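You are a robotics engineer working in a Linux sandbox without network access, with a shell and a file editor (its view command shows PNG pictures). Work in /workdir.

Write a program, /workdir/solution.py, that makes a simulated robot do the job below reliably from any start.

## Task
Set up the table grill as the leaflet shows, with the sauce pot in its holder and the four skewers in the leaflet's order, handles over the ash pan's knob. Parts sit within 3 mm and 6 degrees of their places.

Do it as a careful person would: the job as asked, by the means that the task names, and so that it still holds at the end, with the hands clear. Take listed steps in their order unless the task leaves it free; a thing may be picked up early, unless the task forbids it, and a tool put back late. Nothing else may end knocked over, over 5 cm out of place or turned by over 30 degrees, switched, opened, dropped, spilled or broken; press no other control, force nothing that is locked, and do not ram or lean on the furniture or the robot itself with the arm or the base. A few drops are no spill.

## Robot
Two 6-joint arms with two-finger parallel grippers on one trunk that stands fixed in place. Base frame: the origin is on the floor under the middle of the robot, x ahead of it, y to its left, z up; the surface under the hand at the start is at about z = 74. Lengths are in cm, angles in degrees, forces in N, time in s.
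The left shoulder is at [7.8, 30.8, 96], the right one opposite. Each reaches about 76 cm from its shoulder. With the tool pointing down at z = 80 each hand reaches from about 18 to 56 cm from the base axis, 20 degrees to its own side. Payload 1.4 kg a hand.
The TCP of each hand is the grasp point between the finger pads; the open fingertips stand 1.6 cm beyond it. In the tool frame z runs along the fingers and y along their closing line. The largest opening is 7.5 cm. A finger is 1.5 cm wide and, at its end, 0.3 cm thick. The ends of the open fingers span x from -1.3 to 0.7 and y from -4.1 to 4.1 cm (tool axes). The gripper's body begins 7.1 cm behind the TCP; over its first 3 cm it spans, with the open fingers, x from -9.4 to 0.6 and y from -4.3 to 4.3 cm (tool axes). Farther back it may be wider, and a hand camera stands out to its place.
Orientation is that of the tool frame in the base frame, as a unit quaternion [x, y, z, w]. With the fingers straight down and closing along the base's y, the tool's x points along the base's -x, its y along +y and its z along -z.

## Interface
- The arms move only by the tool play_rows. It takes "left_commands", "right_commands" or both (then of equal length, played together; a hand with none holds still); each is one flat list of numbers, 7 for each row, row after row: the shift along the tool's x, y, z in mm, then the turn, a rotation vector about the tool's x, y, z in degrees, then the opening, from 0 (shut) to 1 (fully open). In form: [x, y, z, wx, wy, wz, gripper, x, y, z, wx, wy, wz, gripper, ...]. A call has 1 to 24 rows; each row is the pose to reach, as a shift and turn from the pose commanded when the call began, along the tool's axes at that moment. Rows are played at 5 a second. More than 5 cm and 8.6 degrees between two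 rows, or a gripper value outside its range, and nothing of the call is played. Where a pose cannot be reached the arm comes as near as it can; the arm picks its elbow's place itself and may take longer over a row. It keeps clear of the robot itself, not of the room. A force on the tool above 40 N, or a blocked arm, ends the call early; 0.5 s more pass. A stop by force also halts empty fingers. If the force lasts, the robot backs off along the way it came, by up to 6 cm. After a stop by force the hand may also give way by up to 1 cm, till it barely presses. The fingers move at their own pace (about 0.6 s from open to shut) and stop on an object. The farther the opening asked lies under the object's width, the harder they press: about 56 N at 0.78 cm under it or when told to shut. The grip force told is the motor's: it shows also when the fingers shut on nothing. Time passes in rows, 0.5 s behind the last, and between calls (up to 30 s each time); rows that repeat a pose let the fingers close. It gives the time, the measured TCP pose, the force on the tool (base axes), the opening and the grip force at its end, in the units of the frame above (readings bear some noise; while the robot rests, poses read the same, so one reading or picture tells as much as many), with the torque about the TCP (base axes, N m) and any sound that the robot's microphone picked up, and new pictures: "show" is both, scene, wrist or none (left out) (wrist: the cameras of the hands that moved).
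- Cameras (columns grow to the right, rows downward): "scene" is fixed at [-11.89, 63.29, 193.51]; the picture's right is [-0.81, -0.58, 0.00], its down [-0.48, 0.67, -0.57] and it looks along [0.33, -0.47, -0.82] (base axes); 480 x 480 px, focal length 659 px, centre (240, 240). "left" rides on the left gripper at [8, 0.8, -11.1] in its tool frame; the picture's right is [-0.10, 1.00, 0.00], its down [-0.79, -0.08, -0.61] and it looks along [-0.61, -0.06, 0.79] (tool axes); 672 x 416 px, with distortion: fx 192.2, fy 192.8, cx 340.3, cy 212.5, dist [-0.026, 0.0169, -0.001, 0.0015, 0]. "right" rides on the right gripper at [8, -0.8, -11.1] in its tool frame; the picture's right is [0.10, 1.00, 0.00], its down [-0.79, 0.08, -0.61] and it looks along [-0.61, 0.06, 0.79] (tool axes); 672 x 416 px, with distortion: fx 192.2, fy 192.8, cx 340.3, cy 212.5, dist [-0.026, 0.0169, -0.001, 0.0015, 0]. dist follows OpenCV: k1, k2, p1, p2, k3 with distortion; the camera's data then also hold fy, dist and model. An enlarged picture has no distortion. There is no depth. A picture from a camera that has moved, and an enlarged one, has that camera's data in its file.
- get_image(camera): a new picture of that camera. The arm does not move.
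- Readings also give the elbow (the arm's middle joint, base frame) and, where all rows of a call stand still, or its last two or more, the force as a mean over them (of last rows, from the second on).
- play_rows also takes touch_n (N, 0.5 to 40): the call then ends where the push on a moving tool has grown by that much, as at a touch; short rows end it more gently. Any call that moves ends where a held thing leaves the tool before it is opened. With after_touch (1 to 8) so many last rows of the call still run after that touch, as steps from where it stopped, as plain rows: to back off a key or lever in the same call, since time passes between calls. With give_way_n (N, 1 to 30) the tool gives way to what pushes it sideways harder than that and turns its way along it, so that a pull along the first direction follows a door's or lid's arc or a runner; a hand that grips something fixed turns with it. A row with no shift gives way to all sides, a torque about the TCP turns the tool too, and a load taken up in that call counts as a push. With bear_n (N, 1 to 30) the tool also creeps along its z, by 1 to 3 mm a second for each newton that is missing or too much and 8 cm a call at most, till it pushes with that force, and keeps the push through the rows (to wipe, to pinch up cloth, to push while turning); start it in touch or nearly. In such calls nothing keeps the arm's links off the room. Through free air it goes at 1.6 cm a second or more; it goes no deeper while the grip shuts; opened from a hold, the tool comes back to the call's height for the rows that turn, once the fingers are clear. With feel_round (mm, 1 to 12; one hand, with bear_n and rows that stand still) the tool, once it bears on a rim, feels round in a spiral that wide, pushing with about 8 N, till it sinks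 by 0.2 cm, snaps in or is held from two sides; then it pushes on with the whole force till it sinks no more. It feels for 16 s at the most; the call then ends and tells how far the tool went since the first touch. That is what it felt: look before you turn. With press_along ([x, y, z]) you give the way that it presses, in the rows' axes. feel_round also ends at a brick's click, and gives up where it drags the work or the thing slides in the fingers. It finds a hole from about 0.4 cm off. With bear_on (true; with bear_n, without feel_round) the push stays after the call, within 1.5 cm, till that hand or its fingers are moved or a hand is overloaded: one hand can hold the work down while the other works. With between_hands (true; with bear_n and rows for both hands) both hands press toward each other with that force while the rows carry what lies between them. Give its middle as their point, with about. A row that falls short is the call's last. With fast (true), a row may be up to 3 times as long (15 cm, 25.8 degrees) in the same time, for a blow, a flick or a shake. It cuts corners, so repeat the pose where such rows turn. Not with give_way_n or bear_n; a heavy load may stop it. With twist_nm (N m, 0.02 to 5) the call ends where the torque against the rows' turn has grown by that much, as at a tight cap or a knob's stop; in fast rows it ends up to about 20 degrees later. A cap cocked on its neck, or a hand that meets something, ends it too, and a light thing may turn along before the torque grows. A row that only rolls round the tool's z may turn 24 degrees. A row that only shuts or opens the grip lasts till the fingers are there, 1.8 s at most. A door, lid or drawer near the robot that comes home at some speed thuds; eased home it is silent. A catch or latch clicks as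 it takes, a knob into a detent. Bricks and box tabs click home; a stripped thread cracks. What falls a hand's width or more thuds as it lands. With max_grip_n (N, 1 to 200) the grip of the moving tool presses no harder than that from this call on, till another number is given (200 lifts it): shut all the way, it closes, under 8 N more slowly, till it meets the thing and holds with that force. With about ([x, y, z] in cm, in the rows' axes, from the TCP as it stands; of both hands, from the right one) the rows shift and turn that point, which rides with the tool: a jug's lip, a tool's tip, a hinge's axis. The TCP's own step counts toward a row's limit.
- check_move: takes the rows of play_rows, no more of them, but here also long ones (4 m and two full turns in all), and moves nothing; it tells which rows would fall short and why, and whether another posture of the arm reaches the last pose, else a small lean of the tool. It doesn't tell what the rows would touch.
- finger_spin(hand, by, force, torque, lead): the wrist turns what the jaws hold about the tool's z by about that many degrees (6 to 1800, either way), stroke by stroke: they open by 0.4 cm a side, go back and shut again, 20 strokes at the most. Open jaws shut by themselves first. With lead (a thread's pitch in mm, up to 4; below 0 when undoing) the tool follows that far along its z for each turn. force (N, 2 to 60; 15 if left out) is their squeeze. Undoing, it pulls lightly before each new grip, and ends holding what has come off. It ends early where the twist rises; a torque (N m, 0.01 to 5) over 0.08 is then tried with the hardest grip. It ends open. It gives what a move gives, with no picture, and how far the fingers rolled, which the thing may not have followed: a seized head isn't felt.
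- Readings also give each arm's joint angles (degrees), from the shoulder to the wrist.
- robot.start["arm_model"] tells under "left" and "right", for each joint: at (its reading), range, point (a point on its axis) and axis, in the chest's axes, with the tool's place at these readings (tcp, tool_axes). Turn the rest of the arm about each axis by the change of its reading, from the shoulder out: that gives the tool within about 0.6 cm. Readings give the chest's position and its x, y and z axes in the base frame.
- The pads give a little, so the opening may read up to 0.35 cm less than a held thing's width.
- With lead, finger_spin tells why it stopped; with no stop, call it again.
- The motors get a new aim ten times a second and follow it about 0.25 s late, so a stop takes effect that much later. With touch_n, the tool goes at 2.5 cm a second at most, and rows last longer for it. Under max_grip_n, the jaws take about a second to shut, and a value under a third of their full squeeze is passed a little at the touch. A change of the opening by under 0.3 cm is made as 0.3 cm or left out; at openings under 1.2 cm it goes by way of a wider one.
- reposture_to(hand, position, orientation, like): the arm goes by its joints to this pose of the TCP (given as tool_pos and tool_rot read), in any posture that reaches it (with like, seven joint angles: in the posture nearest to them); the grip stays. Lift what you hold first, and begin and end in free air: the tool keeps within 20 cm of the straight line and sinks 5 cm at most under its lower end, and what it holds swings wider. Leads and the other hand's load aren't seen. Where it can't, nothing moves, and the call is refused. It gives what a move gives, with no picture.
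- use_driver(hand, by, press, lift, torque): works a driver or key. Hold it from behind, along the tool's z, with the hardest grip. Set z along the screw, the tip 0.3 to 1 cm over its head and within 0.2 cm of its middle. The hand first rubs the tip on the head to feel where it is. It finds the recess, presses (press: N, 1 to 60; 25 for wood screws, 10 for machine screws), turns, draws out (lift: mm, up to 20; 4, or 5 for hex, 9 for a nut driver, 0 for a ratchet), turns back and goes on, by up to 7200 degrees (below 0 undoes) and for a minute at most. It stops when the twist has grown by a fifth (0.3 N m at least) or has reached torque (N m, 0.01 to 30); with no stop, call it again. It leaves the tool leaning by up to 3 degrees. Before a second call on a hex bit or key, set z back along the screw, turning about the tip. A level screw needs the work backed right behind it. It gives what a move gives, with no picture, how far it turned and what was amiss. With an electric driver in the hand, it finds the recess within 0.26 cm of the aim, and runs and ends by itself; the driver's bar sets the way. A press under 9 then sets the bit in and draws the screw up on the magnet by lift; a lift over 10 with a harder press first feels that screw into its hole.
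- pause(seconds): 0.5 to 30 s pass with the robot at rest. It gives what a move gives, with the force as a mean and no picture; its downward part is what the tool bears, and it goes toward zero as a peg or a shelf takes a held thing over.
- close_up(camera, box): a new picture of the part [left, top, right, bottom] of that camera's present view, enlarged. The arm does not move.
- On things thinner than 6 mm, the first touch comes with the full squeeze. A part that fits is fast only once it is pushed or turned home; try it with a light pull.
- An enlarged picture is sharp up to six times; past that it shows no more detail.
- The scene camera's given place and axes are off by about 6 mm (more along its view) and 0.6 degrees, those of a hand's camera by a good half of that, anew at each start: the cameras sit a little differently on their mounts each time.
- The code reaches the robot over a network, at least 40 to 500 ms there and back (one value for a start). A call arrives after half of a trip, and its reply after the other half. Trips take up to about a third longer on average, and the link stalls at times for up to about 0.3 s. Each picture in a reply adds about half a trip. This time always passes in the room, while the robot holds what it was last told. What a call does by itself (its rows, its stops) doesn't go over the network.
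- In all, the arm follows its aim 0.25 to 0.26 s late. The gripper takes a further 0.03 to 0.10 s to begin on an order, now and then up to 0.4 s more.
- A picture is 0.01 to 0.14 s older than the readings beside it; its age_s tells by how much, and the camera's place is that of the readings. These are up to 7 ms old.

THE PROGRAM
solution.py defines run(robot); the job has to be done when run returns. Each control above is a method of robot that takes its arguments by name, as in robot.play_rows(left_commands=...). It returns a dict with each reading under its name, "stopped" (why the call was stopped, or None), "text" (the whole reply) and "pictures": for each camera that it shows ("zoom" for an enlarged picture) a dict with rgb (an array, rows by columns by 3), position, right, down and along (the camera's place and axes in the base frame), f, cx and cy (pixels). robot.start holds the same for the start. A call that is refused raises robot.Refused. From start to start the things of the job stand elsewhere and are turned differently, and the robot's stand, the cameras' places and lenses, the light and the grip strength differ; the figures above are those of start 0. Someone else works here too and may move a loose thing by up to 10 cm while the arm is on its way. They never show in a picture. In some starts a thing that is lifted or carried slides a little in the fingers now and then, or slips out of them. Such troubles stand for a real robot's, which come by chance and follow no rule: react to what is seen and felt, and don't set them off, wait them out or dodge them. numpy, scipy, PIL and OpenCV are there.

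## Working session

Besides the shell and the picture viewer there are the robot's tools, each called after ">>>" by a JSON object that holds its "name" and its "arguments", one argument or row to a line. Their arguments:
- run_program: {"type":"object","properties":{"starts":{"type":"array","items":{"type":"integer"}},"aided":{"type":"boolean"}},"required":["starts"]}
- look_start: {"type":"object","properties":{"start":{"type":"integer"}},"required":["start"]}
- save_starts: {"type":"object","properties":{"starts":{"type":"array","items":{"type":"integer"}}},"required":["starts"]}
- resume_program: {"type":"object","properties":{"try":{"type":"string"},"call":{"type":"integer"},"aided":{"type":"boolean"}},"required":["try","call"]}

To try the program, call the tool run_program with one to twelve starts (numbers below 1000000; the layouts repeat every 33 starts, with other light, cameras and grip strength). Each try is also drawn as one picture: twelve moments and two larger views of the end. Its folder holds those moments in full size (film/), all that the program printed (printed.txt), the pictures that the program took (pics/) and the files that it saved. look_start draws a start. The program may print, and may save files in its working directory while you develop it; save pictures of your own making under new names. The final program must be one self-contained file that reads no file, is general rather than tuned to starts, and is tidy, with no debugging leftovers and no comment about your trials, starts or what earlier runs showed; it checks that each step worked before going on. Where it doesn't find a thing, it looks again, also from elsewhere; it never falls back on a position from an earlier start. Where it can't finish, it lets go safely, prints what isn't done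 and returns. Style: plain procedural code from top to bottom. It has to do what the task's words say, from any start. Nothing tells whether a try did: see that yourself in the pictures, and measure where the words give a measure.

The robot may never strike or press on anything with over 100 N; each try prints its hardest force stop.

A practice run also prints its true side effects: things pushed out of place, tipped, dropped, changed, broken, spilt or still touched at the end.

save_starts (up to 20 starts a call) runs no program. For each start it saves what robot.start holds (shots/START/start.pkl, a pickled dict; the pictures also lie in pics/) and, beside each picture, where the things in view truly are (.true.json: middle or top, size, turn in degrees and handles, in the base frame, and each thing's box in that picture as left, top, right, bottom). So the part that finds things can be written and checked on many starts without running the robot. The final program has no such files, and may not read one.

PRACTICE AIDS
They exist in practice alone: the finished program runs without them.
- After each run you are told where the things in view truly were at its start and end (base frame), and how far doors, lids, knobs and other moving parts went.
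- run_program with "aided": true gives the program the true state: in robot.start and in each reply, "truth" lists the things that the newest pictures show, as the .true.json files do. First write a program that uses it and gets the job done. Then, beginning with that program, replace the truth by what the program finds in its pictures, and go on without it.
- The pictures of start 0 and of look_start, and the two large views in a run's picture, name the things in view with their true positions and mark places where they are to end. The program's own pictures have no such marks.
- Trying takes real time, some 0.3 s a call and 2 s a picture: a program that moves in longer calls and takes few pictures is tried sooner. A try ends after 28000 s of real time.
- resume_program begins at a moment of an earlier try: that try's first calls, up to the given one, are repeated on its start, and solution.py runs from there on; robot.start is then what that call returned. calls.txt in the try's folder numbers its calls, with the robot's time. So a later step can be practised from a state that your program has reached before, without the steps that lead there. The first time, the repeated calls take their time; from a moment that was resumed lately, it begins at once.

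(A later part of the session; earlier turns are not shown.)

```bash
cd /workdir && cat src/h_move.py src/z_run.py
```

```text
# ---------------------------------------------------------------- moving the arms
#
# job.aim[hand] is the pose last commanded. The joints stick within a band round their command; rocking the command across
# that band, by FRICTION degrees either way, makes them follow its middle.

FRICTION = np.array([0.45, 1.2, -1.0, -0.85, 0.62, 0.6])
EMPTY = 0.08


def held_by(job, hand):
    return next((name for name in job.on if job.on[name] == hand), None)


def play(job, hand, aims, **options):
    """Command these poses, one row each; a call that is stopped, or that loses the load, raises RuntimeError."""
    while aims:
        aims = between(job.aim[hand], aims[0], 4.5, 8) + aims[1:]
        batch, aims = aims[:24], aims[24:]
        rows = [np.r_[to_six(inv(job.aim[hand]) @ T) * [10, 10, 10, 1, 1, 1], job.opening[hand] / 7.5] for T in batch]
        job.reply = job.robot.play_rows(**{hand + "_commands": np.ravel(rows).tolist()}, **options)
        stopped, load = job.reply["stopped"], held_by(job, hand)
        job.aim[hand] = read_pose(job.reply, hand) if stopped or "out of reach" in job.reply["text"] else batch[-1]
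        if load and ("left the tool" in (stopped or "") or job.reply[hand + "_opening"] < EMPTY):
            lose(job, load)
            raise RuntimeError(f"the {load} has slipped out of the fingers")
        if stopped:
            raise RuntimeError(f"the {hand} arm was stopped: {stopped}")


def aim_for(job, hand, T):
    """The command that brings the tool truly to this pose, or near it within the joints' limits."""
    return tool_at(hand, np.clip(joints_to(job, hand, T), LOW + 2, HIGH - 2))


def between(A, B, pace, turn):
    distance, angle = gap(A, B)
    count = int(max(distance / pace, angle / turn)) + 1
    return [blend(A, B, (k + 1) / count) for k in range(count)]


def rocked(hand, aims, sizes):
    signs = np.where(np.arange(len(aims)) % 4 < 2, 1.0, -1.0)
    band = FRICTION * [1, max(np.hypot(aims[-1][0, 3] - 6, aims[-1][1, 3] - 30 * SIDE[hand]) / 44, 1), 1, 1, 1, 1]
    return [tool_at(hand, joints_for(hand, T) + sign * size * band) for T, sign, size in zip(aims, signs, sizes)] + aims[-1:]


def settle(job, hand):
    """Bring a hand in free air to rest in the middle of its joints' bands."""
    play(job, hand, rocked(hand, [job.aim[hand]] * 14, np.linspace(1.7, 0.9, 14)))
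    job.aim[hand] = read_pose(job.reply, hand)


def glide_to_aim(job, hand, aim, pace=0.3):
    path = between(job.aim[hand], aim, pace, 3 * pace)
    play(job, hand, rocked(hand, path + [aim] * 12, np.r_[np.full(len(path), 1.25), np.linspace(1.5, 0.9, 12)]))


def glide(job, hand, T, pace=0.3):
    """Move the tool slowly and exactly along a straight line to a true pose."""
    glide_to_aim(job, hand, aim_for(job, hand, T), pace)


def miss(job, hand, T):
    """How far the ends of the load, or the fingertips, are from where this pose of the tool has them: sideways and in height."""
    load, points = held_by(job, hand), np.array([(1.0, 1, 0), (1, -1, 0), (-1, 1, 0), (-1, -1, 0)]) * 3
    if load:
        points = carry(job.place[load], SHAPES[load]["middle"] + points * np.ptp(SHAPES[load]["corners"], axis=0) / 7)
    off = carry(tool_pose(job, hand), points) - carry(T, points)
    return np.array([np.linalg.norm(off[:, :2], axis=1).max(), np.abs(off[:, 2]).max()])


def reach(job, hand, T, within, tries=4):
    """Glide to a true pose and take up what the joints lag behind, unless something holds the hand back."""
    for turn in range(tries):
        glide(job, hand, T, 0.5 if gap(tool_pose(job, hand), T)[0] > 3 else 0.3)
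        x, y, z = read_pose(job.reply, hand)[:3, 3] - job.aim[hand][:3, 3]
        TRACE('  reach', miss(job, hand, T), read_pose(job.reply, hand)[:3, 3] - job.aim[hand][:3, 3])
        held_back = np.linalg.norm([x, y, max(z, -0.2 * z)]) > 0.9 and headroom(job, hand, tool_pose(job, hand)[None], 0.4)[0] < 0.4
        if np.all(miss(job, hand, T) < within) or held_back:
            break
        job.aim[hand] = blend(job.aim[hand], read_pose(job.reply, hand), 0.7 if turn == 0 else 0.5)


def ease(job, hand, T):
    """Move a few millimetres to a true pose, rocking hardly more than the joints' bands take up."""
    for _ in range(4):
        aim = aim_for(job, hand, T) @ inv(read_pose(job.reply, hand)) @ job.aim[hand]
        aims = [blend(job.aim[hand], aim, min(k / 5, 1)) for k in range(1, 11)]
        play(job, hand, rocked(hand, aims, np.linspace(1.1, 0.9, 10)))
        TRACE('  ease', miss(job, hand, T), (tool_pose(job, hand)[:3, 3] - T[:3, 3]) @ where(job, "grill")[:3, :3])
        if np.all(miss(job, hand, T) < (0.1, 0.15)):
            break


def set_fingers(job, hand, opening, force=60):
    job.opening[hand] = opening
    play(job, hand, [job.aim[hand]] * 3, max_grip_n=force)
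    return job.reply[hand + "_opening"]


def hand_points(job, hand):
    load = held_by(job, hand)
    return np.vstack([BODY, finger_points(7.5)] + ([carry(job.place[load], SKIN[load])] if load else []))


def headroom(job, hand, tools, margin):
    """For each pose of the tool, how high the hand and its load are over what stands within a margin of them."""
    points = spread_out(tools, hand_points(job, hand))
    return (points[..., 2] - under(relief(standing(job), margin), points)).min(1)


def aim_over(job, hand, T):
    """A command for a pose on the way; where the arm is too short for it, it swings up so that nothing hangs any lower."""
    q, points = np.clip(joints_to(job, hand, T), LOW + 2, HIGH - 2), hand_points(job, hand)
    for _ in range(3):
        q[1] -= max(np.max(carry(T, points)[:, 2] - carry(corrected(hand, job.error[hand], q), points)[:, 2]), 0)
    return tool_at(hand, q)


def travel(job, hand, T):
    """Take the hand and what it holds to a true pose, over everything that stands in the way."""
    a, b = joints_to(job, hand, tool_pose(job, hand)), joints_to(job, hand, T)
    path = np.array([corrected(hand, job.error[hand], q) for q in np.linspace(a, b, int(np.abs(b - a).max() / 2.5) + 2)])
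    lifts = np.maximum((6.0 if held_by(job, hand) in FOODS else 4.5) - headroom(job, hand, path, 2.4), 0)
    lifts = np.minimum(np.maximum.accumulate(lifts), np.maximum.accumulate(lifts[::-1])[::-1])
    steps = np.abs(np.arange(len(path))[:, None] - np.arange(len(path)))
    lifts = np.maximum((lifts - np.maximum(steps - 3, 0)).max(1), 0)
    aims = [job.aim[hand]]
    for k, P in enumerate([shift(0, 0, lift) @ P for lift, P in zip(lifts, path)] + [T]):
        aims += between(aims[-1], aim_over(job, hand, P), 2.0 if k in (0, len(path)) else 3.0, 6.0)
        aims += aims[-1:] * 2 * (k in (0, len(path) - 1))
    job.travelled.add(hand)
    play(job, hand, aims[1:])


WORKSPACE = wire([box(-12, 18, -14, 7, 2, 15)], 7)
OPEN_HAND = hull(hand_solids(7.5, 0.5))


def overlooks(job, hand, T):
    """Whether the empty hand in this pose is out of the way and its camera has the whole grill in plain view."""
    if "grill" not in job.place or held_by(job, hand) or T[1, 3] * SIDE[hand] < 41 or T[2, 3] < 97:
        return False
    camera, points = T @ job.mount[hand], carry(where(job, "grill"), WORKSPACE)
    return np.mean(in_frame(job.lens[hand], carry(inv(camera), points), 25) & ~hidden(camera[:3, 3], points, [(OPEN_HAND, T)])) > 0.9


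def stand_by(job, hand):
    """Take a hand out of the other's way, if it can be to where it overlooks the grill."""
    if overlooks(job, hand, tool_pose(job, hand)):
        return
    side, best = SIDE[hand], aimed(hand, (22, 50 * SIDE[hand], 100))
    tools = np.array([shift(x, 46 * side, z) @ spin(2, -side * heading) @ spin(0, -side * lean) @ spin(1, -tilt) @ DOWN
                      for x in (24, 30, 36) for z in (102, 107) for heading in (-20, 0, 20, 40)
                      for lean in (0, 15) for tilt in (10, 25, 40)])
    costs = reach_cost(job, hand, tools, 0) - (tools @ job.mount[hand])[:, 2, 3] / 5
    costs[headroom(job, hand, tools, 4) <= 5] = np.inf
    for k in np.argsort(costs)[:np.isfinite(costs).sum()]:
        if overlooks(job, hand, tools[k] @ spin(1, -3)) and overlooks(job, hand, tools[k] @ spin(1, 3)):
            best = tools[k]
            break
    if np.any(np.array(gap(tool_pose(job, hand), best)) > (5, 10)):
        travel(job, hand, best)


def go(job, hand, T):
    stand_by(job, OTHER[hand])
    travel(job, hand, T)
    settle(job, hand)
# ---------------------------------------------------------------- the job, step by step

MOST_STEPS, MOST_SETBACKS = 70, 12


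def new_job(robot):
    """All that the program knows: of the things, of its hands and cameras, and of how far the job has come."""
    start = robot.start
    job = SimpleNamespace(robot=robot, reply=start, on={}, place={}, lost=set(), unsure=set(), handled=set(), on_edge={}, order=None,
                          table=None, views=[], wood={}, grasp={}, last_seen_at={}, travelled=set(SIDE), attempt=None, chores=0,
                          settled=set(), checked=set(), steps_left=MOST_STEPS)
    job.placings = dict.fromkeys(THINGS, 0)
    job.setbacks = {name: np.zeros((2, len(grasps))) for name, grasps in GRASPS.items()}
    job.aim = {hand: read_pose(start, hand) for hand in SIDE}
    job.opening = {hand: 7.5 for hand in SIDE}
    job.error = {hand: np.zeros(12) for hand in SIDE}
    job.doubt = {hand: np.diag(ERROR_AT_FIRST ** 2) for hand in SIDE}
    start = {**start, "pictures": start.get("pictures") if start["t"] < 1 else {h: robot.get_image(camera=h)["pictures"][h] for h in SIDE}}  # TRACE
    job.mount = {hand: inv(job.aim[hand]) @ given_pose(start["pictures"][hand]) for hand in SIDE}
    job.lens = {hand: {"f": shot["f"], "centre": np.array([shot["cx"], shot["cy"]]), "size": np.array(shot["rgb"].shape[1::-1])}
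                for hand, shot in start["pictures"].items()}
    TRACE_START(job)
    return job


def find_all(job):
    """Find every thing, the part of the table that they surely have under them, and the skewers' order."""
    for sideways in (26, 14, 36):
        job.views = job.views or survey(job, sideways)
    if not job.views:
        raise RuntimeError("the grill is not to be found")
    for name in THINGS:
        if name not in job.place:
            search(job, name)
    corners = np.vstack([carry(where(job, name), SHAPES[name]["corners"]) for name in job.place if name not in ("leaflet", *FOODS)])
    job.table = corners[:, 0].min() - 2, corners[:, 0].max(), corners[:, 1].min() - 2, corners[:, 1].max() + 2
    job.order = read_order(job, job.views)
    job.views = []  # TRACE


def bring(job, name):
    """Take a part one step further toward its place."""
    for hand in SIDE:
        if held_by(job, hand) not in (None, name):
            return put_away(job, hand)
    for food in FOODS[::-1]:
        if job.on[food] == "grill" and name in RAILS:
            return take_off(job, food)
    if name == "ash pan" and job.on[name] == "grill":
        return push_pan(job)
    nearly = job.on[name] == "grill" and np.all(np.abs(misplacement(job, name)) < (0.8, 0.8, 0.5, 20))
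    if nearly and (job.placings[name] % 3 or job.on_edge.get(name)):
        return straighten(job, name)
    if name == "ash pan" and job.on[name] is None and ready_grill(job, name):
        return None
    cost, hand, grasp, seat, spot = route(job, name)
    TRACE('bring', name, cost, hand, grasp["number"], spot is None)
    if np.isfinite(cost):
        pick(job, hand, name, grasp)
        if seat is None:
            return set_down(job, hand, spot)
        return slide_in_pan(job, hand, seat) if name == "ash pan" else lower_into(job, hand, "grill", seat)
    far = name == "grate" and job.on[name] is None and not np.isfinite(lifting_costs(job, name, ["grill"]).min())
    if job.on[name] is None and not far and ready_grill(job, name):
        return None
    if name == "grate" and job.on[name] is None:
        return draw_grate(job)
    if job.on[name] not in ("grill", *SIDE):
        job.lost.update(with_load(job, job.on[name] or name))
    raise RuntimeError(f"the {name} cannot be brought to its place")


def inspect(job):
    """Look over the grill, so that a part that was disturbed after its placing is noticed and done again."""
    covered = ["grate"] * (RAILS[0] in job.settled) + list(RAILS) * (FOODS[0] in job.settled)
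    parts = doubted = [name for name in PARTS if name in {"grate", *job.settled} and name not in covered]
    job.unsure.update(doubted)
    for turn in range(3):
        hand, T = viewpoint(job, carry(where(job, "grill"), (0, -3, 9)), turn)
        go(job, hand, T)
        seen = look(job, hand, ["grill", *doubted])
        doubted = [name for name in doubted if name not in seen]
        if set(doubted) <= {"ash pan"}:
            break
    for name in set(doubted) - {"ash pan"}:
        lose(job, name)
    job.settled -= {name for name in parts if not seated(job, name, 0.06)}
    TRACE('inspected', *[f'{name[:5]} {misplacement(job, name)}' for name in PARTS if job.on[name] == "grill"])


def next_step(job):
    """Do the next thing that the job needs. Returns whether there was one."""
    if job.order is None:
        find_all(job)
    job.settled -= job.lost - set(with_load(job, "grill"))
    job.settled -= {name for name in RAILS if not seated(job, name, 0.2) and "grill" not in job.lost}
    name = next((name for name in PARTS if name not in job.settled), None)
    TRACE_STATE(job, name)
    needed = ("grill", *RACKS, *PARTS) if name == "ash pan" else ("grill", job.on.get(name), name)
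    lost = [thing for thing in needed if thing in job.lost]
    if lost:
        search(job, lost[0])
    elif name not in job.checked and (name in (FOODS[0], None) or name == "grate" and job.on[name] == "grill"):
        inspect(job)
        job.checked.add(name)
    elif name and seated(job, name):
        job.settled.add(name)
    elif name:
        job.checked -= {"grate", None}
        bring(job, name)
        TRACE('done', name, misplacement(job, name) if job.on[name] == "grill" else None)
    else:
        return False
    return True


def recover(job):
    """After a setback: mark the grasp that was tried, let the grill go, draw both hands up and put a troublesome load down."""
    if job.attempt:
        name, hand, number = job.attempt
        job.setbacks[name][list(SIDE).index(hand), number] += 2
    for name in set(PARTS) - job.settled:
        job.placings[name] += job.on.get(name) == "grill"
    for hand in SIDE:
        if held_by(job, hand) == "grill":
            let_go(job, hand, None, resting(where(job, "grill")))
        if tool_pose(job, hand)[2, 3] < TABLE + 20:
            glide(job, hand, shift(0, 0, 5) @ tool_pose(job, hand), 0.4)
        if held_by(job, hand) and not job.attempt:
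            put_away(job, hand)


def clear_hand(job, hand):
    """Leave a hand empty and out of the way; a load that finds no better place is lowered till it rests on something."""
    if held_by(job, hand) and not tried(job, put_away, hand) and held_by(job, hand):
        tried(job, play, hand, between(job.aim[hand], shift(0, 0, TABLE + 1 - job.aim[hand][2, 3]) @ job.aim[hand], 0.5, 5), touch_n=8)
        if held_by(job, hand):
            lose(job, held_by(job, hand))
        set_fingers(job, hand, 5.5)
    stand_by(job, hand)


def tried(job, action, *arguments, **options):
    """Run an action and tell whether it went through; a setback is printed."""
    try:
        action(job, *arguments, **options)
    except (RuntimeError, ValueError, LookupError, job.robot.Refused) as setback:
        print("Setback:", setback)
        TRACE('TROUBLE', setback, '' if isinstance(setback, RuntimeError) else __import__('traceback').format_exc())
        return False
    return True


def work(job):
    while job.steps_left > 0:
        job.attempt, job.steps_left = None, job.steps_left - 1
        if not next_step(job):
            return


def run(robot):
    job = new_job(robot)
    TRACE_RESUME(job)
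    for _ in range(MOST_SETBACKS):
        if tried(job, work):
            break
        tried(job, recover)
    for hand in sorted(SIDE, key=lambda hand: held_by(job, hand) is None):
        tried(job, clear_hand, hand)
    undone = [name for name in PARTS if name not in job.settled]
    print("Not in place: " + ", ".join(undone) if undone else "The grill is set up.")
```

```bash
cd /workdir && cat src/f_see.py
```

```text
# ---------------------------------------------------------------- what is known of the things, and how views improve it
#
# job.on[name] is what carries a thing: None for the table, another thing or a hand; job.place[name] is its pose on that.
# A view holds the pictures that a hand took from one pose, with the pose that the tool is thought to have had.

def where(job, name):
    carrier = job.on[name]
    if carrier is None:
        return job.place[name]
    return (tool_pose(job, carrier) if carrier in SIDE else where(job, carrier)) @ job.place[name]


def put(job, name, carrier, place):
    job.on[name], job.place[name] = carrier, place


def with_load(job, name):
    """A thing and all that it carries."""
    return [name] + [n for other in job.on if job.on[other] == name for n in with_load(job, other)]


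def resting(T):
    return flat(T[0, 3], T[1, 3], yaw_of(T))


def lose(job, name):
    """Note that a thing is no longer where it was thought to be; it is to be sought round that place."""
    put(job, name, None, resting(where(job, name)))
    job.lost.update(with_load(job, name))
    job.unsure.add(name)


def blockers_of(job, view, leave=()):
    return [(view["cover"], view["tool"])] + [(SHAPES[n], where(job, n)) for n in job.place if n not in leave and n not in job.lost]


def slack_of(job, name, doubt=1.0):
    """How far a thing may lie from where it is thought to be: along, then about, its own axes or those of its hand."""
    if job.on[name] in SIDE and name == "grate":
        return np.array([0.1, 0.003, 0.1, 0.1, 0.7, 0.1])
    if job.on[name] in SIDE:
        return np.array([0.15, 0.03, 0.15, 0.3, 1.0, 0.3]) * max(doubt, 0.5)
    if name == "ash pan" and job.on[name]:
        return np.array([0.1, 0.4 if name in job.unsure else 0.05, 0.01, 0.02, 0.02, 0.5])
    if name in job.unsure and (job.on[name] or name in FOODS) or job.on[name] is None and job.place[name][2, 2] < 0.998:
        return np.array([0.4, 0.4, 0.3, 2, 2, 2])
    if job.on[name] == "grill":
        return np.array([0.02, 0.02, 0.02, 0.1, 0.1, 0.1])
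    doubt = 1.0 if name in job.unsure else doubt
    if name in FOODS:
        return np.array((0.3, 0.5, 0.05, 0.3, 0.2, 2) if job.on[name] else (0.5, 0.5, 0.2, 2, 2, 3)) * doubt
    if name in RAILS:
        return np.array([0.15, 0.15, 0.03, 0.3, 0.05, 0.7]) * doubt
    return np.array([0.5, 0.5, 0.02, 0.05, 0.05, 0.05 if name == "pot" else 2]) * doubt


def match(job, views, names, spreads, start=None, slack=None):
    """Fit the views' tools and the named things to the pictures; start and slack give other first guesses and ties."""
    poses = {name: where(job, name) for name in job.place}
    poses.update({k: view["tool"] for k, view in enumerate(views)})
    hands = {view["hand"]: k for k, view in enumerate(views)}
    poses.update({name: poses[hands[hand]] @ job.place[name] for name, hand in job.on.items() if hand in hands})
    ties = [(None, k, view["guess"], view["slack"]) for k, view in enumerate(views)]
    for name, carrier in job.on.items():
        sigma = (slack or {}).get(name, slack_of(job, name))
        if carrier in hands:
            ties.append((name, hands[carrier], inv(job.place[name]), sigma))
        else:
            ties.append((None, name, poses[name], sigma) if carrier in SIDE else (carrier, name, job.place[name], sigma))
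    solid = [n for n in job.place if n not in job.lost]
    sightings = [(picture, k, name, SHAPES[name], [(view["cover"], k)] + [(SHAPES[n], n) for n in solid if n != name])
                 for k, view in enumerate(views) for picture in view["pictures"] for name in names if name != view.get("ignore")]
    return fit({**poses, **(start or {})}, ties, sightings, spreads)


def adopt(job, views, poses, names):
    hands = {view["hand"]: k for k, view in enumerate(views)}
    for k, view in enumerate(views):
        view["tool"] = poses[k]
    for name in names:
        carrier = hands.get(job.on[name], job.on[name])
        if carrier not in SIDE:
            job.place[name] = poses[name] if carrier is None else inv(poses[carrier]) @ poses[name]


def specks_of(name, count, halo=0):
    """Points spread through the coloured parts of a thing, others on the wood around it, and their colours' numbers."""
    rng, shape = np.random.default_rng(0), SHAPES[name]
    handles = [("handle", rod(x, 3.3, 0.79, -14.5, -7.53, 1)) for x in SLOTS * 6] if name == "skewer rest" and halo else []
    parts = [(list(COLOURS).index(colour), solid.reshape(-1, 3)) for colour, solid in shape["parts"] + handles if colour in COLOURS]
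    parts = parts or [(list(COLOURS).index("brown"), solid.reshape(-1, 3)) for _, solid in shape["parts"]]
    areas = np.array([np.prod(np.sort(np.ptp(corners, axis=0))[1:]) for _, corners in parts])
    chosen = [parts[k] for k in np.searchsorted(np.cumsum(areas), (np.arange(count) + 0.5) / count * areas.sum())]
    points = [rng.dirichlet(np.full(len(corners), 1.5 / len(corners))) @ corners for _, corners in chosen]
    for angle in np.arange(halo) * 2 * np.pi / max(halo, 1):
        way = np.array([np.cos(angle), np.sin(angle), 0])
        points.append(shape["middle"] * [1, 1, 0] + way / np.abs(way / (np.ptp(shape["corners"], axis=0) / 2 + 3)).max())
    return np.array(points), np.array([colour for colour, _ in chosen] + [len(COLOURS) - 1] * halo)


def colour_share(job, views, name, T):
    """How much of the thing's visible surface has the right colour, for the worst of its main colours."""
    if name in RAILS:
        return 0.5
    points, colours = specks_of(name, 150)
    points, total, count = carry(T, points), np.zeros(len(COLOURS)), np.full(len(COLOURS), 2.0)
    for view in views:
        camera = view["tool"] @ view["pictures"][0]["mount"]
        clear = ~hidden(camera[:3, 3], points, blockers_of(job, view, [name]))
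        seen = carry(inv(camera), points)
        for picture in view["pictures"]:
            shown = clear & in_frame(picture, seen)
            scores = colour_scores(picture, colour_maps(picture, job.wood[view["hand"]]), seen[shown], colours[shown])
            total += np.bincount(colours[shown], scores, len(COLOURS))
            count += np.bincount(colours[shown], None, len(COLOURS))
    return (total / count)[np.bincount(colours, None, len(COLOURS)) > 36].min()


def in_camera(camera, poses, points, directions=False):
    V = (inv(camera) @ poses).astype(np.float32)
    return points.astype(np.float32) @ V[:, :3, :3].transpose(0, 2, 1) + (0 if directions else V[:, None, :3, 3])


def flats(xs, ys, yaws, z=TABLE):
    """All poses with these places and turns."""
    x, y, yaw = (a.ravel() for a in np.meshgrid(xs, ys, np.radians(yaws), indexing="ij"))
    T = np.tile(shift(0, 0, z), (len(x), 1, 1))
    T[:, 0, 0], T[:, 0, 1], T[:, 1, 0], T[:, 1, 1], T[:, 0, 3], T[:, 1, 3] = np.cos(yaw), -np.sin(yaw), np.sin(yaw), np.cos(yaw), x, y
    return T


def best_apart(poses, scores, count, distance, angle):
    """The numbers of the best poses, leaving out those that are close to a better one."""
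    chosen, scores = [], scores.copy()
    for _ in range(min(count, len(poses))):
        chosen.append(scores.argmax())
        T = poses[chosen[-1]]
        alike = np.einsum("nij,ij->n", poses[:, :3, :3], T[:3, :3]) > 1 + 2 * np.cos(np.radians(angle))
        scores[alike & (np.linalg.norm(poses[:, :3, 3] - T[:3, 3], axis=1) < distance)] = -np.inf
    return chosen


def colour_votes(job, views, name, poses, count, halo=0):
    """For each pose of a thing, how well the pictures' colours agree where nothing known is in the way."""
    points, colours = specks_of(name, count, halo)
    votes = np.zeros(len(poses))
    for view in views:
        for picture in view["pictures"]:
            camera = view["tool"] @ picture["mount"]
            maps = colour_maps(picture, job.wood[view["hand"]])
            if ("open", name) not in picture:
                u, v = np.meshgrid(np.linspace(0, picture["size"][0], 84), np.linspace(0, picture["size"][1], 52))
                rays = np.c_[(np.c_[u.ravel(), v.ravel()] - picture["centre"]) / picture["f"], np.ones(u.size)] @ camera[:3, :3].T
                far = (camera[2, 3] - TABLE - 5) / np.maximum(-rays[:, 2], 0.2)
                shut = hidden(camera[:3, 3], camera[:3, 3] + rays * far[:, None], blockers_of(job, view, with_load(job, name)))
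                picture["open", name] = np.pad(cv2.resize(1 - shut.reshape(u.shape).astype(np.float32), np.array(maps.shape[:0:-1]) - 2), 1)
            maps = (maps - 0.2) * picture["open", name]
            for i in range(0, len(poses), 20000):
                votes[i:i + 20000] += colour_scores(picture, maps, in_camera(camera, poses[i:i + 20000], points), colours).mean(1)
    return votes


def edge_votes(job, views, name, poses, level):
    """For poses of a thing that lie close together, how well its edges meet those of the pictures."""
    shape, votes = SHAPES[name], np.zeros(len(poses))
    for view in views:
        camera = view["tool"] @ view["pictures"][0]["mount"]
        blockers = blockers_of(job, view, [name])
        shown = [edges_in_view(picture, camera, shape, poses[len(poses) // 2], blockers) for picture in view["pictures"]]
        stride = 1 + sum(map(len, shown)) // 150
        for picture, index in zip(view["pictures"], shown):
            index = index[::stride]
            seen, runs = in_camera(camera, poses, shape["points"][index]), in_camera(camera, poses, shape["runs"][index], True)
            votes += (edge_scores(picture, level, seen, runs) - 0.08) @ shape["lengths"][index] * stride / shape["outline"]
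    return votes


def nudged(T, reach, turn, count=7):
    """Poses round T that are shifted along the table and turned about the upright."""
    steps = np.linspace(-1, 1, count)
    return shift(*T[:3, 3]) @ flats(steps * reach, steps * reach, steps * turn, 0) @ pose(T[:3, :3])


def candidates(job, views, name, seeds, depths=(0,)):
    """The likeliest poses of a thing near the seeds; depths are shifts along the line of sight to try as well."""
    others = relief(standing(job, [name, *job.lost]))
    seeds = seeds[np.mean(under(others, in_camera(np.eye(4), seeds, specks_of(name, 16)[0])) > TABLE + 0.1, 1) < 0.15]
    votes = colour_votes(job, views, name, seeds, 16, 8)
    seeds = seeds[np.argsort(-votes)[:4000]]
    eye = (views[0]["tool"] @ views[0]["pictures"][0]["mount"])[:3, 3]
    found = []
    for seed in seeds[best_apart(seeds, colour_votes(job, views, name, seeds, 100, 40), 12, 3.0, 25)]:
        tried = []
        for depth in depths:
            T = shift(*unit(seed[:3, 3] - eye) * depth) @ seed
            for reach, turn, level in ((2.4, 12, 2), (0.8, 4, 1)):
                poses = nudged(T, reach, turn)
                votes = 2 * edge_votes(job, views, name, poses, level) + colour_votes(job, views, name, poses, 60)
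                T = poses[votes.argmax()]
            tried.append((votes.max(), T, pose(T[:3, :3], [*T[:2, 3], seed[2, 3]])))
        found.append(max(tried, key=lambda trial: trial[0]))
    votes, poses, resting = map(np.array, zip(*found))
    return [(poses[k], resting[k]) for k in best_apart(poses, votes, 3, 1.0, 8)]


def propped_candidates(job, views, name, near):
    """The likeliest poses near a place for a fallen thing that leans on what stands there."""
    leans = [spin(0, a) for a in (-32, -16, 0, 16, 32)] if name in FOODS else [spin(axis, a) for axis in (0, 1) for a in (-24, -9, 9, 24)]
    seeds = np.concatenate([table_seeds(job, name, near) @ lean for lean in leans])
    points = in_camera(np.eye(4), seeds, SKIN[name][::2])
    ground = under(relief(standing(job, [name, *job.lost])), points)
    lift = (ground - points[..., 2]).max(1, keepdims=True)
    seeds[:, 2, 3] += lift[:, 0]
    seeds = seeds[np.any((ground > TABLE + 0.1) & (points[..., 2] + lift < ground + 1.5), 1)]
    seeds = seeds[np.argsort(-colour_votes(job, views, name, seeds, 16))[:4000]]
    rng, middle, found = np.random.default_rng(0), shift(*SHAPES[name]["middle"]), []
    for T in seeds[best_apart(seeds, colour_votes(job, views, name, seeds, 100), 8, 2.5, 18)]:
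        for size, level in ((1.0, 2), (0.7, 2), (0.5, 2), (0.35, 1), (0.2, 1)):
            steps = rng.normal(0, size, (301, 6)) * [1, 1, 1, 7, 7 * (name not in FOODS), 7] * (np.arange(301) != 150)[:, None]
            poses = T @ middle @ np.array([from_six(step) for step in steps]) @ inv(middle)
            votes = 2 * edge_votes(job, views, name, poses, level) + colour_votes(job, views, name, poses, 60)
            T = poses[votes.argmax()]
        found.append((votes.max(), T))
    return [(T, T) for _, T in sorted(found, key=lambda trial: -trial[0])[:3]]


def locate(job, views, name, guesses, carrier=None):
    """The guesses that the pictures bear out, each with its mark and the fitted poses.

    Each guess is a pose that the pictures suggest and the nearest pose in which the thing could rest.
    """
    trials, known = [], (dict(job.on), dict(job.place))
    for T, resting in guesses:
        put(job, name, carrier, resting if carrier is None else inv(where(job, carrier)) @ resting)
        start = {n: T @ inv(resting) @ where(job, n) for n in with_load(job, name)}
        poses, shares = match(job, views, [name], (0.8, 0.8, 0.6, 0.5, 0.4, 0.3, 0.2, 0.2), start)
        share, length = shares.get(name, (0, 0))
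        colour = colour_share(job, [{**view, "tool": poses[k]} for k, view in enumerate(views)], name, poses[name])
        TRACE('  locate', name, 'share %.2f colour %.2f length %d' % (share, colour, length), poses[name][:3, 3], '%.0f' % yaw_of(poses[name]))
        mark = share + 0.5 * colour + 0.15 * np.log(share * length / SHAPES[name]["outline"] / 10 + 1e-6)
        legible = name == "leaflet" and best_reading(views, poses[name])[0] < 3
        if name == "leaflet": TRACE('  legible', best_reading(views, poses[name]))
        if legible or share > 0.5 + 0.04 * (name in RAILS) and colour > 0.25 and length > (400 if name in ("leaflet", *RAILS) else 100):
            trials.append(SimpleNamespace(mark=mark + legible, share=share, poses=poses, base=carrier))
    job.on, job.place = known
    return trials


def steadied(views, doubt=1.0):
    return [{**view, "guess": view["tool"], "slack": np.repeat([0.2, 0.5], 3) * doubt, "ignore": None} for view in views]


def table_seeds(job, name, near=None):
    """Poses in which a thing may stand or lie on the table, anywhere or near a known place; the leaflet stands behind the rest."""
    xs, ys = np.arange(20, 90, 1.5), np.arange(-84, 50, 1.5)
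    if near is not None:
        xs, ys = xs[np.abs(xs - near[0, 3]) < 16], ys[np.abs(ys - near[1, 3]) < 16]
    if name == "leaflet":
        others = [where(job, other)[1, 3] for other in job.place]
        return flats(np.arange(54, 100, 2.0), np.arange(min(others) - 16, max(others) + 1, 2.0), np.arange(-135, -44, 9))
    yaws = [0] if name == "pot" else np.arange(0, 180 if name in ("grate", "rail stand") else 360, 15)
    return flats(xs, ys, yaws, TABLE + (1.4 if name in FOODS else 0))


def anchor(job, views):
    """Correct the hands' first views by the grill; it tells how each camera stands to the table and to the other one."""
    found = []
    for view in views:
        guesses = candidates(job, [view], "grill", table_seeds(job, "grill"), (-6, -3, 0, 3, 6))
        guesses += [(T @ spin(2, 180), resting @ spin(2, 180)) for T, resting in guesses[:1]]
        marked = [(trial.mark, trial.poses) for trial in locate(job, [view], "grill", guesses)]
        found.append((max(marked + [(0, None)], key=lambda pair: pair[0]), view))
    (_, best), _ = max(found, key=lambda pair: pair[0][0])
    good = []
    for (mark, poses), view in found:
        if mark > 0.8:
            same = min((best["grill"] @ spin(2, a) for a in (0, 180)), key=lambda T: gap(T, poses["grill"])[1])
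            if np.all(np.array(gap(same, poses["grill"])) < (12, 15)):
                put(job, "grill", None, best["grill"])
                view["tool"] = same @ inv(poses["grill"]) @ poses[0]
                good.append(view)
    return good


def plainly_seen(share, length):
    """Whether enough of a thing's edges are matched to trust its fitted pose; a mere glimpse may fit in the wrong place."""
    return share > 0.5 and length > 600


def improve(job, views, spreads=(0.5, 0.4, 0.3, 0.2)):
    poses, shares = match(job, views, [name for name in job.place if name not in job.lost], spreads)
    adopt(job, views, poses, [name for name in shares if plainly_seen(*shares[name])])


def seats_on(job, name, base):
    """The free poses in which the grill, the rail stand or the skewer rest can bear a part."""
    tipped = ((0, 0), (1.8, 0), (3.6, 0), (4.6, 14), (6.2, 12.5), (7.8, 10))
    seats = {("ash pan", "grill"): [shift(0, -6.5, 1.4) @ spin(0, tilt) @ shift(0, -out, 0) for out, tilt in tipped],
             ("grate", "grill"): [shift(0, 0, 4.58) @ spin(2, a) for a in (0, 180)],
             ("pot", "grill"): [shift(16, 0, 5.0) @ spin(2, a) for a in range(0, 360, 30)],
             ("rail", "grill"): [shift(0, y, 7.0) @ spin(2, a) for y in (-5, 5) for a in (0, 180)],
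             ("rail", "rail stand"): [shift(0, y, 0.4) @ spin(2, a) for y in (-2.2, 2.2) for a in (0, 180)],
             ("skewer", "grill"): [shift(x, 0, 11.8) for x in SLOTS],
             ("skewer", "skewer rest"): [spin(2, a) @ shift(x, 0, 3.3) for x in SLOTS for a in (0, 180)]}
    kind, alike = ("rail", RAILS) if name in RAILS else ("skewer", FOODS) if name in FOODS else (name, ())
    taken = [job.place[n][:3, 3] for n in alike if n != name and job.on.get(n) == base]
    return [T for T in seats.get((kind, base), []) if all(np.linalg.norm(T[:3, 3] - p) > 2 for p in taken)]


def enter(job, views, name, near=None, least=0.0):
    """Search the views for a thing and enter it among the known things: in the seats that it may have, on the table and,
    once it has been handled, leaning on others. A rack or the grill looks much alike from both sides and is taken to face as it did."""
    trials, steady = [], steadied(views)
    for base in RACKS + ("grill",) * (name in job.handled):
        if base in job.place and seats_on(job, name, base):
            seats = where(job, base) @ np.array(seats_on(job, name, base))
            if name in RAILS:
                seats = seats[::2]
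            else:
                seats = seats[np.argsort(-colour_votes(job, views, name, seats, 100))[:6 if name == "ash pan" else 2]]
            trials += locate(job, steady, name, zip(seats, seats), base)
    fallen = name in job.handled and near is not None and name in ("ash pan", "grate", *FOODS)
    if name not in RAILS and (not trials or fallen and max(trial.share for trial in trials) < 0.7):
        known = [(near, near)] * (name in RACKS and near is not None)
        trials += locate(job, steady, name, known + candidates(job, views, name, table_seeds(job, name, near)))
    if fallen and not any(trial.share > 0.7 for trial in trials):
        trials += locate(job, steady, name, propped_candidates(job, views, name, near))
    trials = [trial for trial in trials if trial.share > least]
    if trials:
        best = max(trials, key=lambda trial: trial.mark)
        T = best.poses[name] if best.base is None else inv(best.poses[best.base]) @ best.poses[name]
        turned = name in (*RACKS, "grill") and name in job.place and gap(T, job.place[name])[1] > 90
        put(job, name, best.base, T @ spin(2, 180 * turned))
        job.lost.discard(name)
        improve(job, views)
    return bool(trials)


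def learn_wood(job, view):
    """The table's colour as this hand's camera shows it."""
    points, found = flats(np.arange(34, 64, 1.0), np.arange(-60, 20, 1.0), [0])[:, :3, 3], []
    for picture in view["pictures"]:
        seen = carry(inv(view["tool"] @ picture["mount"]), points)
        pixels = project(picture, seen[in_frame(picture, seen)])
        found += list(tints(sample(picture["tones"][0], pixels[None]))[0]) if len(pixels) else []
    found = np.array(found)
    middle = np.median(found, 0)
    for width in (2.0, 1.5, 1.0, 1.0):
        middle = np.median(found[np.all(np.abs(found - middle) < width * np.array([0.3, 0.05, 0.05]), 1)], 0)
    job.wood[view["hand"]] = middle
```

```bash
cd /workdir && sed -n 1,200p src/g_plan.py
```

```text
# ---------------------------------------------------------------- the relief of the table, and grasps

CELL, CORNER, CELLS = 0.4, np.array([0.0, -104.0]), (280, 470)
PLATFORM = box(0, 16, -48, 48, TABLE, 85)


def relief(placed, margin=0.0):
    """The height of these (name, pose) pairs over each cell of the table, widened by a margin."""
    heights = np.full(CELLS, TABLE, np.float32)
    solids = [carry(T, solid.reshape(-1, 3)) for name, T in placed for solid in SHAPES[name]["bulk"]] + [PLATFORM.reshape(-1, 3)]
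    for corners in sorted(solids, key=lambda corners: corners[:, 2].max()):
        outline = cv2.convexHull(np.rint((corners[:, :2] - CORNER)[:, ::-1] / CELL * 16).astype(np.int32))
        cv2.fillConvexPoly(heights, outline, float(corners[:, 2].max()), shift=4)
    size = 2 * int(round(margin / CELL)) + 1
    return cv2.dilate(heights, cv2.getStructuringElement(cv2.MORPH_ELLIPSE, (size, size)))


def under(grid, points):
    cells = np.clip((points[..., :2] - CORNER.astype(np.float32)) / CELL + 0.5, 0, np.array(CELLS, np.float32) - 1).astype(int)
    return grid[cells[..., 0], cells[..., 1]]


def spread_out(poses, points):
    """The points as each of many poses carries them."""
    return in_camera(np.eye(4), poses, points)


def standing(job, leave=()):
    """The (name, pose) pairs of all things that no hand holds."""
    gone = [n for name in job.on if name in leave or job.on[name] in SIDE for n in with_load(job, name)]
    return [(name, where(job, name)) for name in job.place if name not in gone]


def wire(solids, step):
    """Points along the edges of solids."""
    points = []
    for low, high in solids:
        for a, b in [*zip(low, high), *zip(low, np.roll(low, 1, 0)), *zip(high, np.roll(high, 1, 0))]:
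            points += list(np.linspace(a, b, int(np.linalg.norm(b - a) / step) + 2))
    points = np.array(points)
    return points[np.unique(np.rint(points / (0.6 * step)), axis=0, return_index=True)[1]]


BODY = wire(hand_solids(7.5)[-2:-1] + CAMERA_SOLIDS + [rod(-4.4, 0, 3.2, -14, -9.3, sides=8)], 2.0)
SKIN = {name: wire(shape["bulk"], 2.0) for name, shape in SHAPES.items()}


def finger_points(opening):
    """Points on the fingers, whose backs count as running straight from tip to root."""
    solids, points = np.array(finger_solids(opening)), []
    for inner, _, back, front in np.vstack([solids[[0, 6], 0], solids[:, 1]]):
        back[0] = np.interp(back[2], (-6.9, 1.55), (-10, -0.65))
        points += [inner, *np.linspace(front, back, int((front[0] - back[0]) / 1.3) + 2)]
    return np.array(points)


def pinch(point, heading, tilt):
    """A tool whose fingers close across the heading and lean toward it by tilt."""
    return shift(*point) @ spin(2, heading) @ spin(1, -tilt) @ DOWN


def grasps_for(name):
    """Each grasp is the tool's pose on the thing, the thing's width there, the openings before and after it, and a cost."""
    tilts = (-12, 0, 12, 24, 35, 44)
    if name == "ash pan":
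        grasps = [(pinch((0, -1.5, 2.5), h, t), 3.6, 5.4, abs(t) / 25) for h in (0, 180) for t in tilts[:-1]]
        grasps += [(pinch((0, -1.9, 1.9), -90, t), 2.58, 4.4, 4 + t / 25) for t in (0, 12, 24)]
    elif name == "grate":
        grasps = [(pinch((0, 0, 2.4), h, t), 0.72, 2.8, abs(t) / 25) for h in (0, 180) for t in tilts]
        grasps += [(pinch((0, 0, 2.4), h, t), 3.8, 5.6, 0.4 + abs(t) / 15) for h in (-90, 90) for t in tilts]
    elif name in RAILS:
        grasps = [(pinch((x, 0, 5.0), h, t), 0.3, 2.2, abs(x) / 4 + abs(t) / 30) for x in (-4.8, 0, 4.8) for h in (0, 180) for t in tilts]
    elif name == "pot":
        grasps = [(pinch((0, 0, 3.4), h, t), 4.9, 6.8, t / 30) for h in range(0, 360, 30) for t in (0, 15, 30, 42)]
    elif name == "grill":
        spots = [((x, y, 7.9), h, abs(x) / 12) for x in (-6, 0, 6) for y in (-6.31, 6.31) for h in (0, 180)]
        spots += [((x, 0, 7.9), h, 1.0) for x in (-10.81, 10.81) for h in (-90, 90)]
        grasps = [(pinch(p, h, t), 0.37, 2.8, cost + t / 30) for p, h, cost in spots for t in (0, 18, 36)]
    else:
        grasps = [(shift(0, y, 0) @ spin(1, lean) @ pinch((0, 0, 0.5), h, t), 1.58, 3.1,
                   (-9.4 - y) / 4 + abs(t) / 35 + abs(lean) / 25 + (h < 0) / 3)
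                  for y in (-9.4, -12.4) for h in (-90, 90) for t in tilts for lean in (-20, 0, 20)]
    grasps = [grasp for grasp in grasps if depth_outside(SHAPES[name], carry(grasp[0], BODY)).min() > 1.2]
    slack = 1.2 if name == "ash pan" else 3.6 if name in RAILS else 2.6
    return [{"number": k, "pose": T, "width": width, "opening": opening, "release": min(width + slack, 7.5), "cost": cost}
            for k, (T, width, opening, cost) in enumerate(grasps)]


GRASPS = {name: grasps_for(name) for name in ("grill", "ash pan", "grate", "pot", *RAILS, *FOODS)}


EXTREMES = np.array([(x, y * s, z) for x, y, z in ((0.6, 4.1, 1.6), (-1.3, 4.1, 1.6), (1, 5.4, -4.5), (-5.4, 5.4, -4.5),
                                                   (-10, 6.4, -6.9), (10.3, 2, -11), (10.3, 2, -13.5)) for s in (-1, 1)])


def reach_cost(job, hand, tools, rise=7.0, spare=0.0):
    """The cost of holding the tool in each of these poses and a little above it; infinite out of reach or at the robot's body."""
    room = np.minimum(joint_room(joints_to(job, hand, tools)), joint_room(joints_to(job, hand, shift(0, 0, rise) @ tools)) + 2) - spare
    x, y, z = np.moveaxis(spread_out(tools, EXTREMES), 2, 0)
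    body = np.minimum(np.maximum(x - 16.6, z - 85.6), np.hypot(x - 6, np.abs(y) - 30) - 7.5).min(1)
    return np.where((room > 5) & (body > 1.3), (np.maximum(15 - room, 0) / 7) ** 2 + np.maximum(3 - body, 0), np.inf)


def crowding(grids, tools, opening):
    """The cost of what stands close to the open hand in these poses; infinite where the hand would touch it."""
    fingers, body = spread_out(tools, finger_points(opening)), spread_out(tools, BODY)
    tight, wide = ((under(grids[k], fingers) > fingers[..., 2] + 0.15).any(1) | (under(grids[k + 1], body) > body[..., 2] - 0.6 - k).any(1)
                   for k in (0, 1))
    return np.where(tight, np.inf, 2.0 * wide)


def surroundings(placed):
    return [relief(placed, margin) for margin in (0.0, 0.8, 1.6)]


def grasp_costs(job, name, poses, grids=None, opening="opening"):
    """The cost of each hand's each grasp on a thing in each of these poses, among what the grids hold."""
    costs = np.zeros((2, len(GRASPS[name]), len(poses)))
    for k, grasp in enumerate(GRASPS[name]):
        held = job.on[name] in SIDE and job.grasp[job.on[name]]["number"] == k
        tools = poses @ (inv(job.place[name]) if held else grasp["pose"])
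        costs[:, k] = [reach_cost(job, hand, tools, spare=3 * (opening == "release" and not held)) + grasp["cost"] / 2 for hand in SIDE]
        some = np.isfinite(costs[:, k]).any(0)
        if grids is not None and some.any():
            costs[:, k, some] += crowding(grids, tools[some], grasp[opening])
    return costs


# ---------------------------------------------------------------- where the parts belong, and how they get there

PAN_STOP, PAN_START = 3.7, 13.4


def seats_for(job, name):
    """The poses on the grill in which a part is in its place."""
    if name in FOODS:
        return [shift(SLOTS[job.order.index(name)], 0, 11.8)]
    return seats_on(job, name, "grill")[:1 if name == "ash pan" else None]


def nearest_seat(job, name):
    """The seat that a part on the grill is closest to."""
    T = job.place[name]
    seats = [seat @ spin(2, yaw_of(inv(seat) @ T)) for seat in seats_for(job, name)] if name == "pot" else seats_for(job, name)
    return min(seats, key=lambda seat: np.dot(gap(seat, T), (1, 0.05)))


def seat_costs(job, name, grills, seat, grids=None):
    """The cost of each hand's each grasp for bringing a part to a seat, for each of these poses of the grill."""
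    if name != "ash pan":
        return grasp_costs(job, name, grills @ seat, grids, "release")
    return np.maximum(*(grasp_costs(job, name, grills @ shift(0, -out, 0.3) @ seat, grids, "release") for out in (PAN_STOP, PAN_START)))


def lifting_costs(job, name, leave=()):
    """The cost of each hand's each grasp on a thing as it stands; of a held thing, only the present grasp is to be had."""
    hand = job.on[name]
    if hand not in SIDE:
        return grasp_costs(job, name, where(job, name)[None], surroundings(standing(job, [name, *leave])))[..., 0] + job.setbacks[name]
    costs = np.full(job.setbacks[name].shape, np.inf)
    costs[list(SIDE).index(hand), job.grasp[hand]["number"]] = 0
    return costs


def seating_costs(job, name, grill):
    """The costs for each hand, grasp and seat, with the grill in this pose."""
    load = with_load(job, "grill")
    grids = surroundings([(n, grill @ inv(where(job, "grill")) @ T if n in load else T) for n, T in standing(job, [name])])
    costs = [seat_costs(job, name, grill[None], seat, grids) for seat in seats_for(job, name)]
    return np.concatenate(costs, 2) + job.setbacks[name][..., None]


def cheapest(costs):
    """The least cost, and the hand, the grasp's number and any further index that go with it."""
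    side, *rest = np.unravel_index(costs.argmin(), costs.shape)
    return costs.min(), list(SIDE)[side], *rest


def filled(x0, x1, y0, y1, step=2.0):
    return flats(np.linspace(x0, x1, int((x1 - x0) / step) + 2), np.linspace(y0, y1, int((y1 - y0) / step) + 2), [0], 0)[:, :3, 3]


def footprint(name):
    low, high = SHAPES[name]["corners"].min(0), SHAPES[name]["corners"].max(0)
    if name == "ash pan":
        return np.vstack([filled(-8, 8, -0.3, 12), filled(-1.3, 1.3, -3.1, 0)])
    return SKIN[name] if name == "pot" else filled(low[0], high[0], low[1], high[1])


def distances(taken):
    """For each cell the distance to the nearest cell that is taken."""
    return np.minimum(cv2.distanceTransform((~taken).astype(np.uint8), cv2.DIST_L2, 5) * CELL, 50)


def parking(job, name, seating, way=None):
    """The best way to set a thing down elsewhere on the table, clear of the grill's way, so that it can go to its seat from there."""
    x0, x1, y0, y1 = job.table
    here, others = where(job, name), standing(job, [name])
    spots = flats(np.arange(x0, min(x1, 66), 1.5), np.arange(y0, y1, 1.5), yaw_of(here) + np.arange(0, 360, 20),
                  TABLE + (1.4 if name in FOODS else 0))
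```

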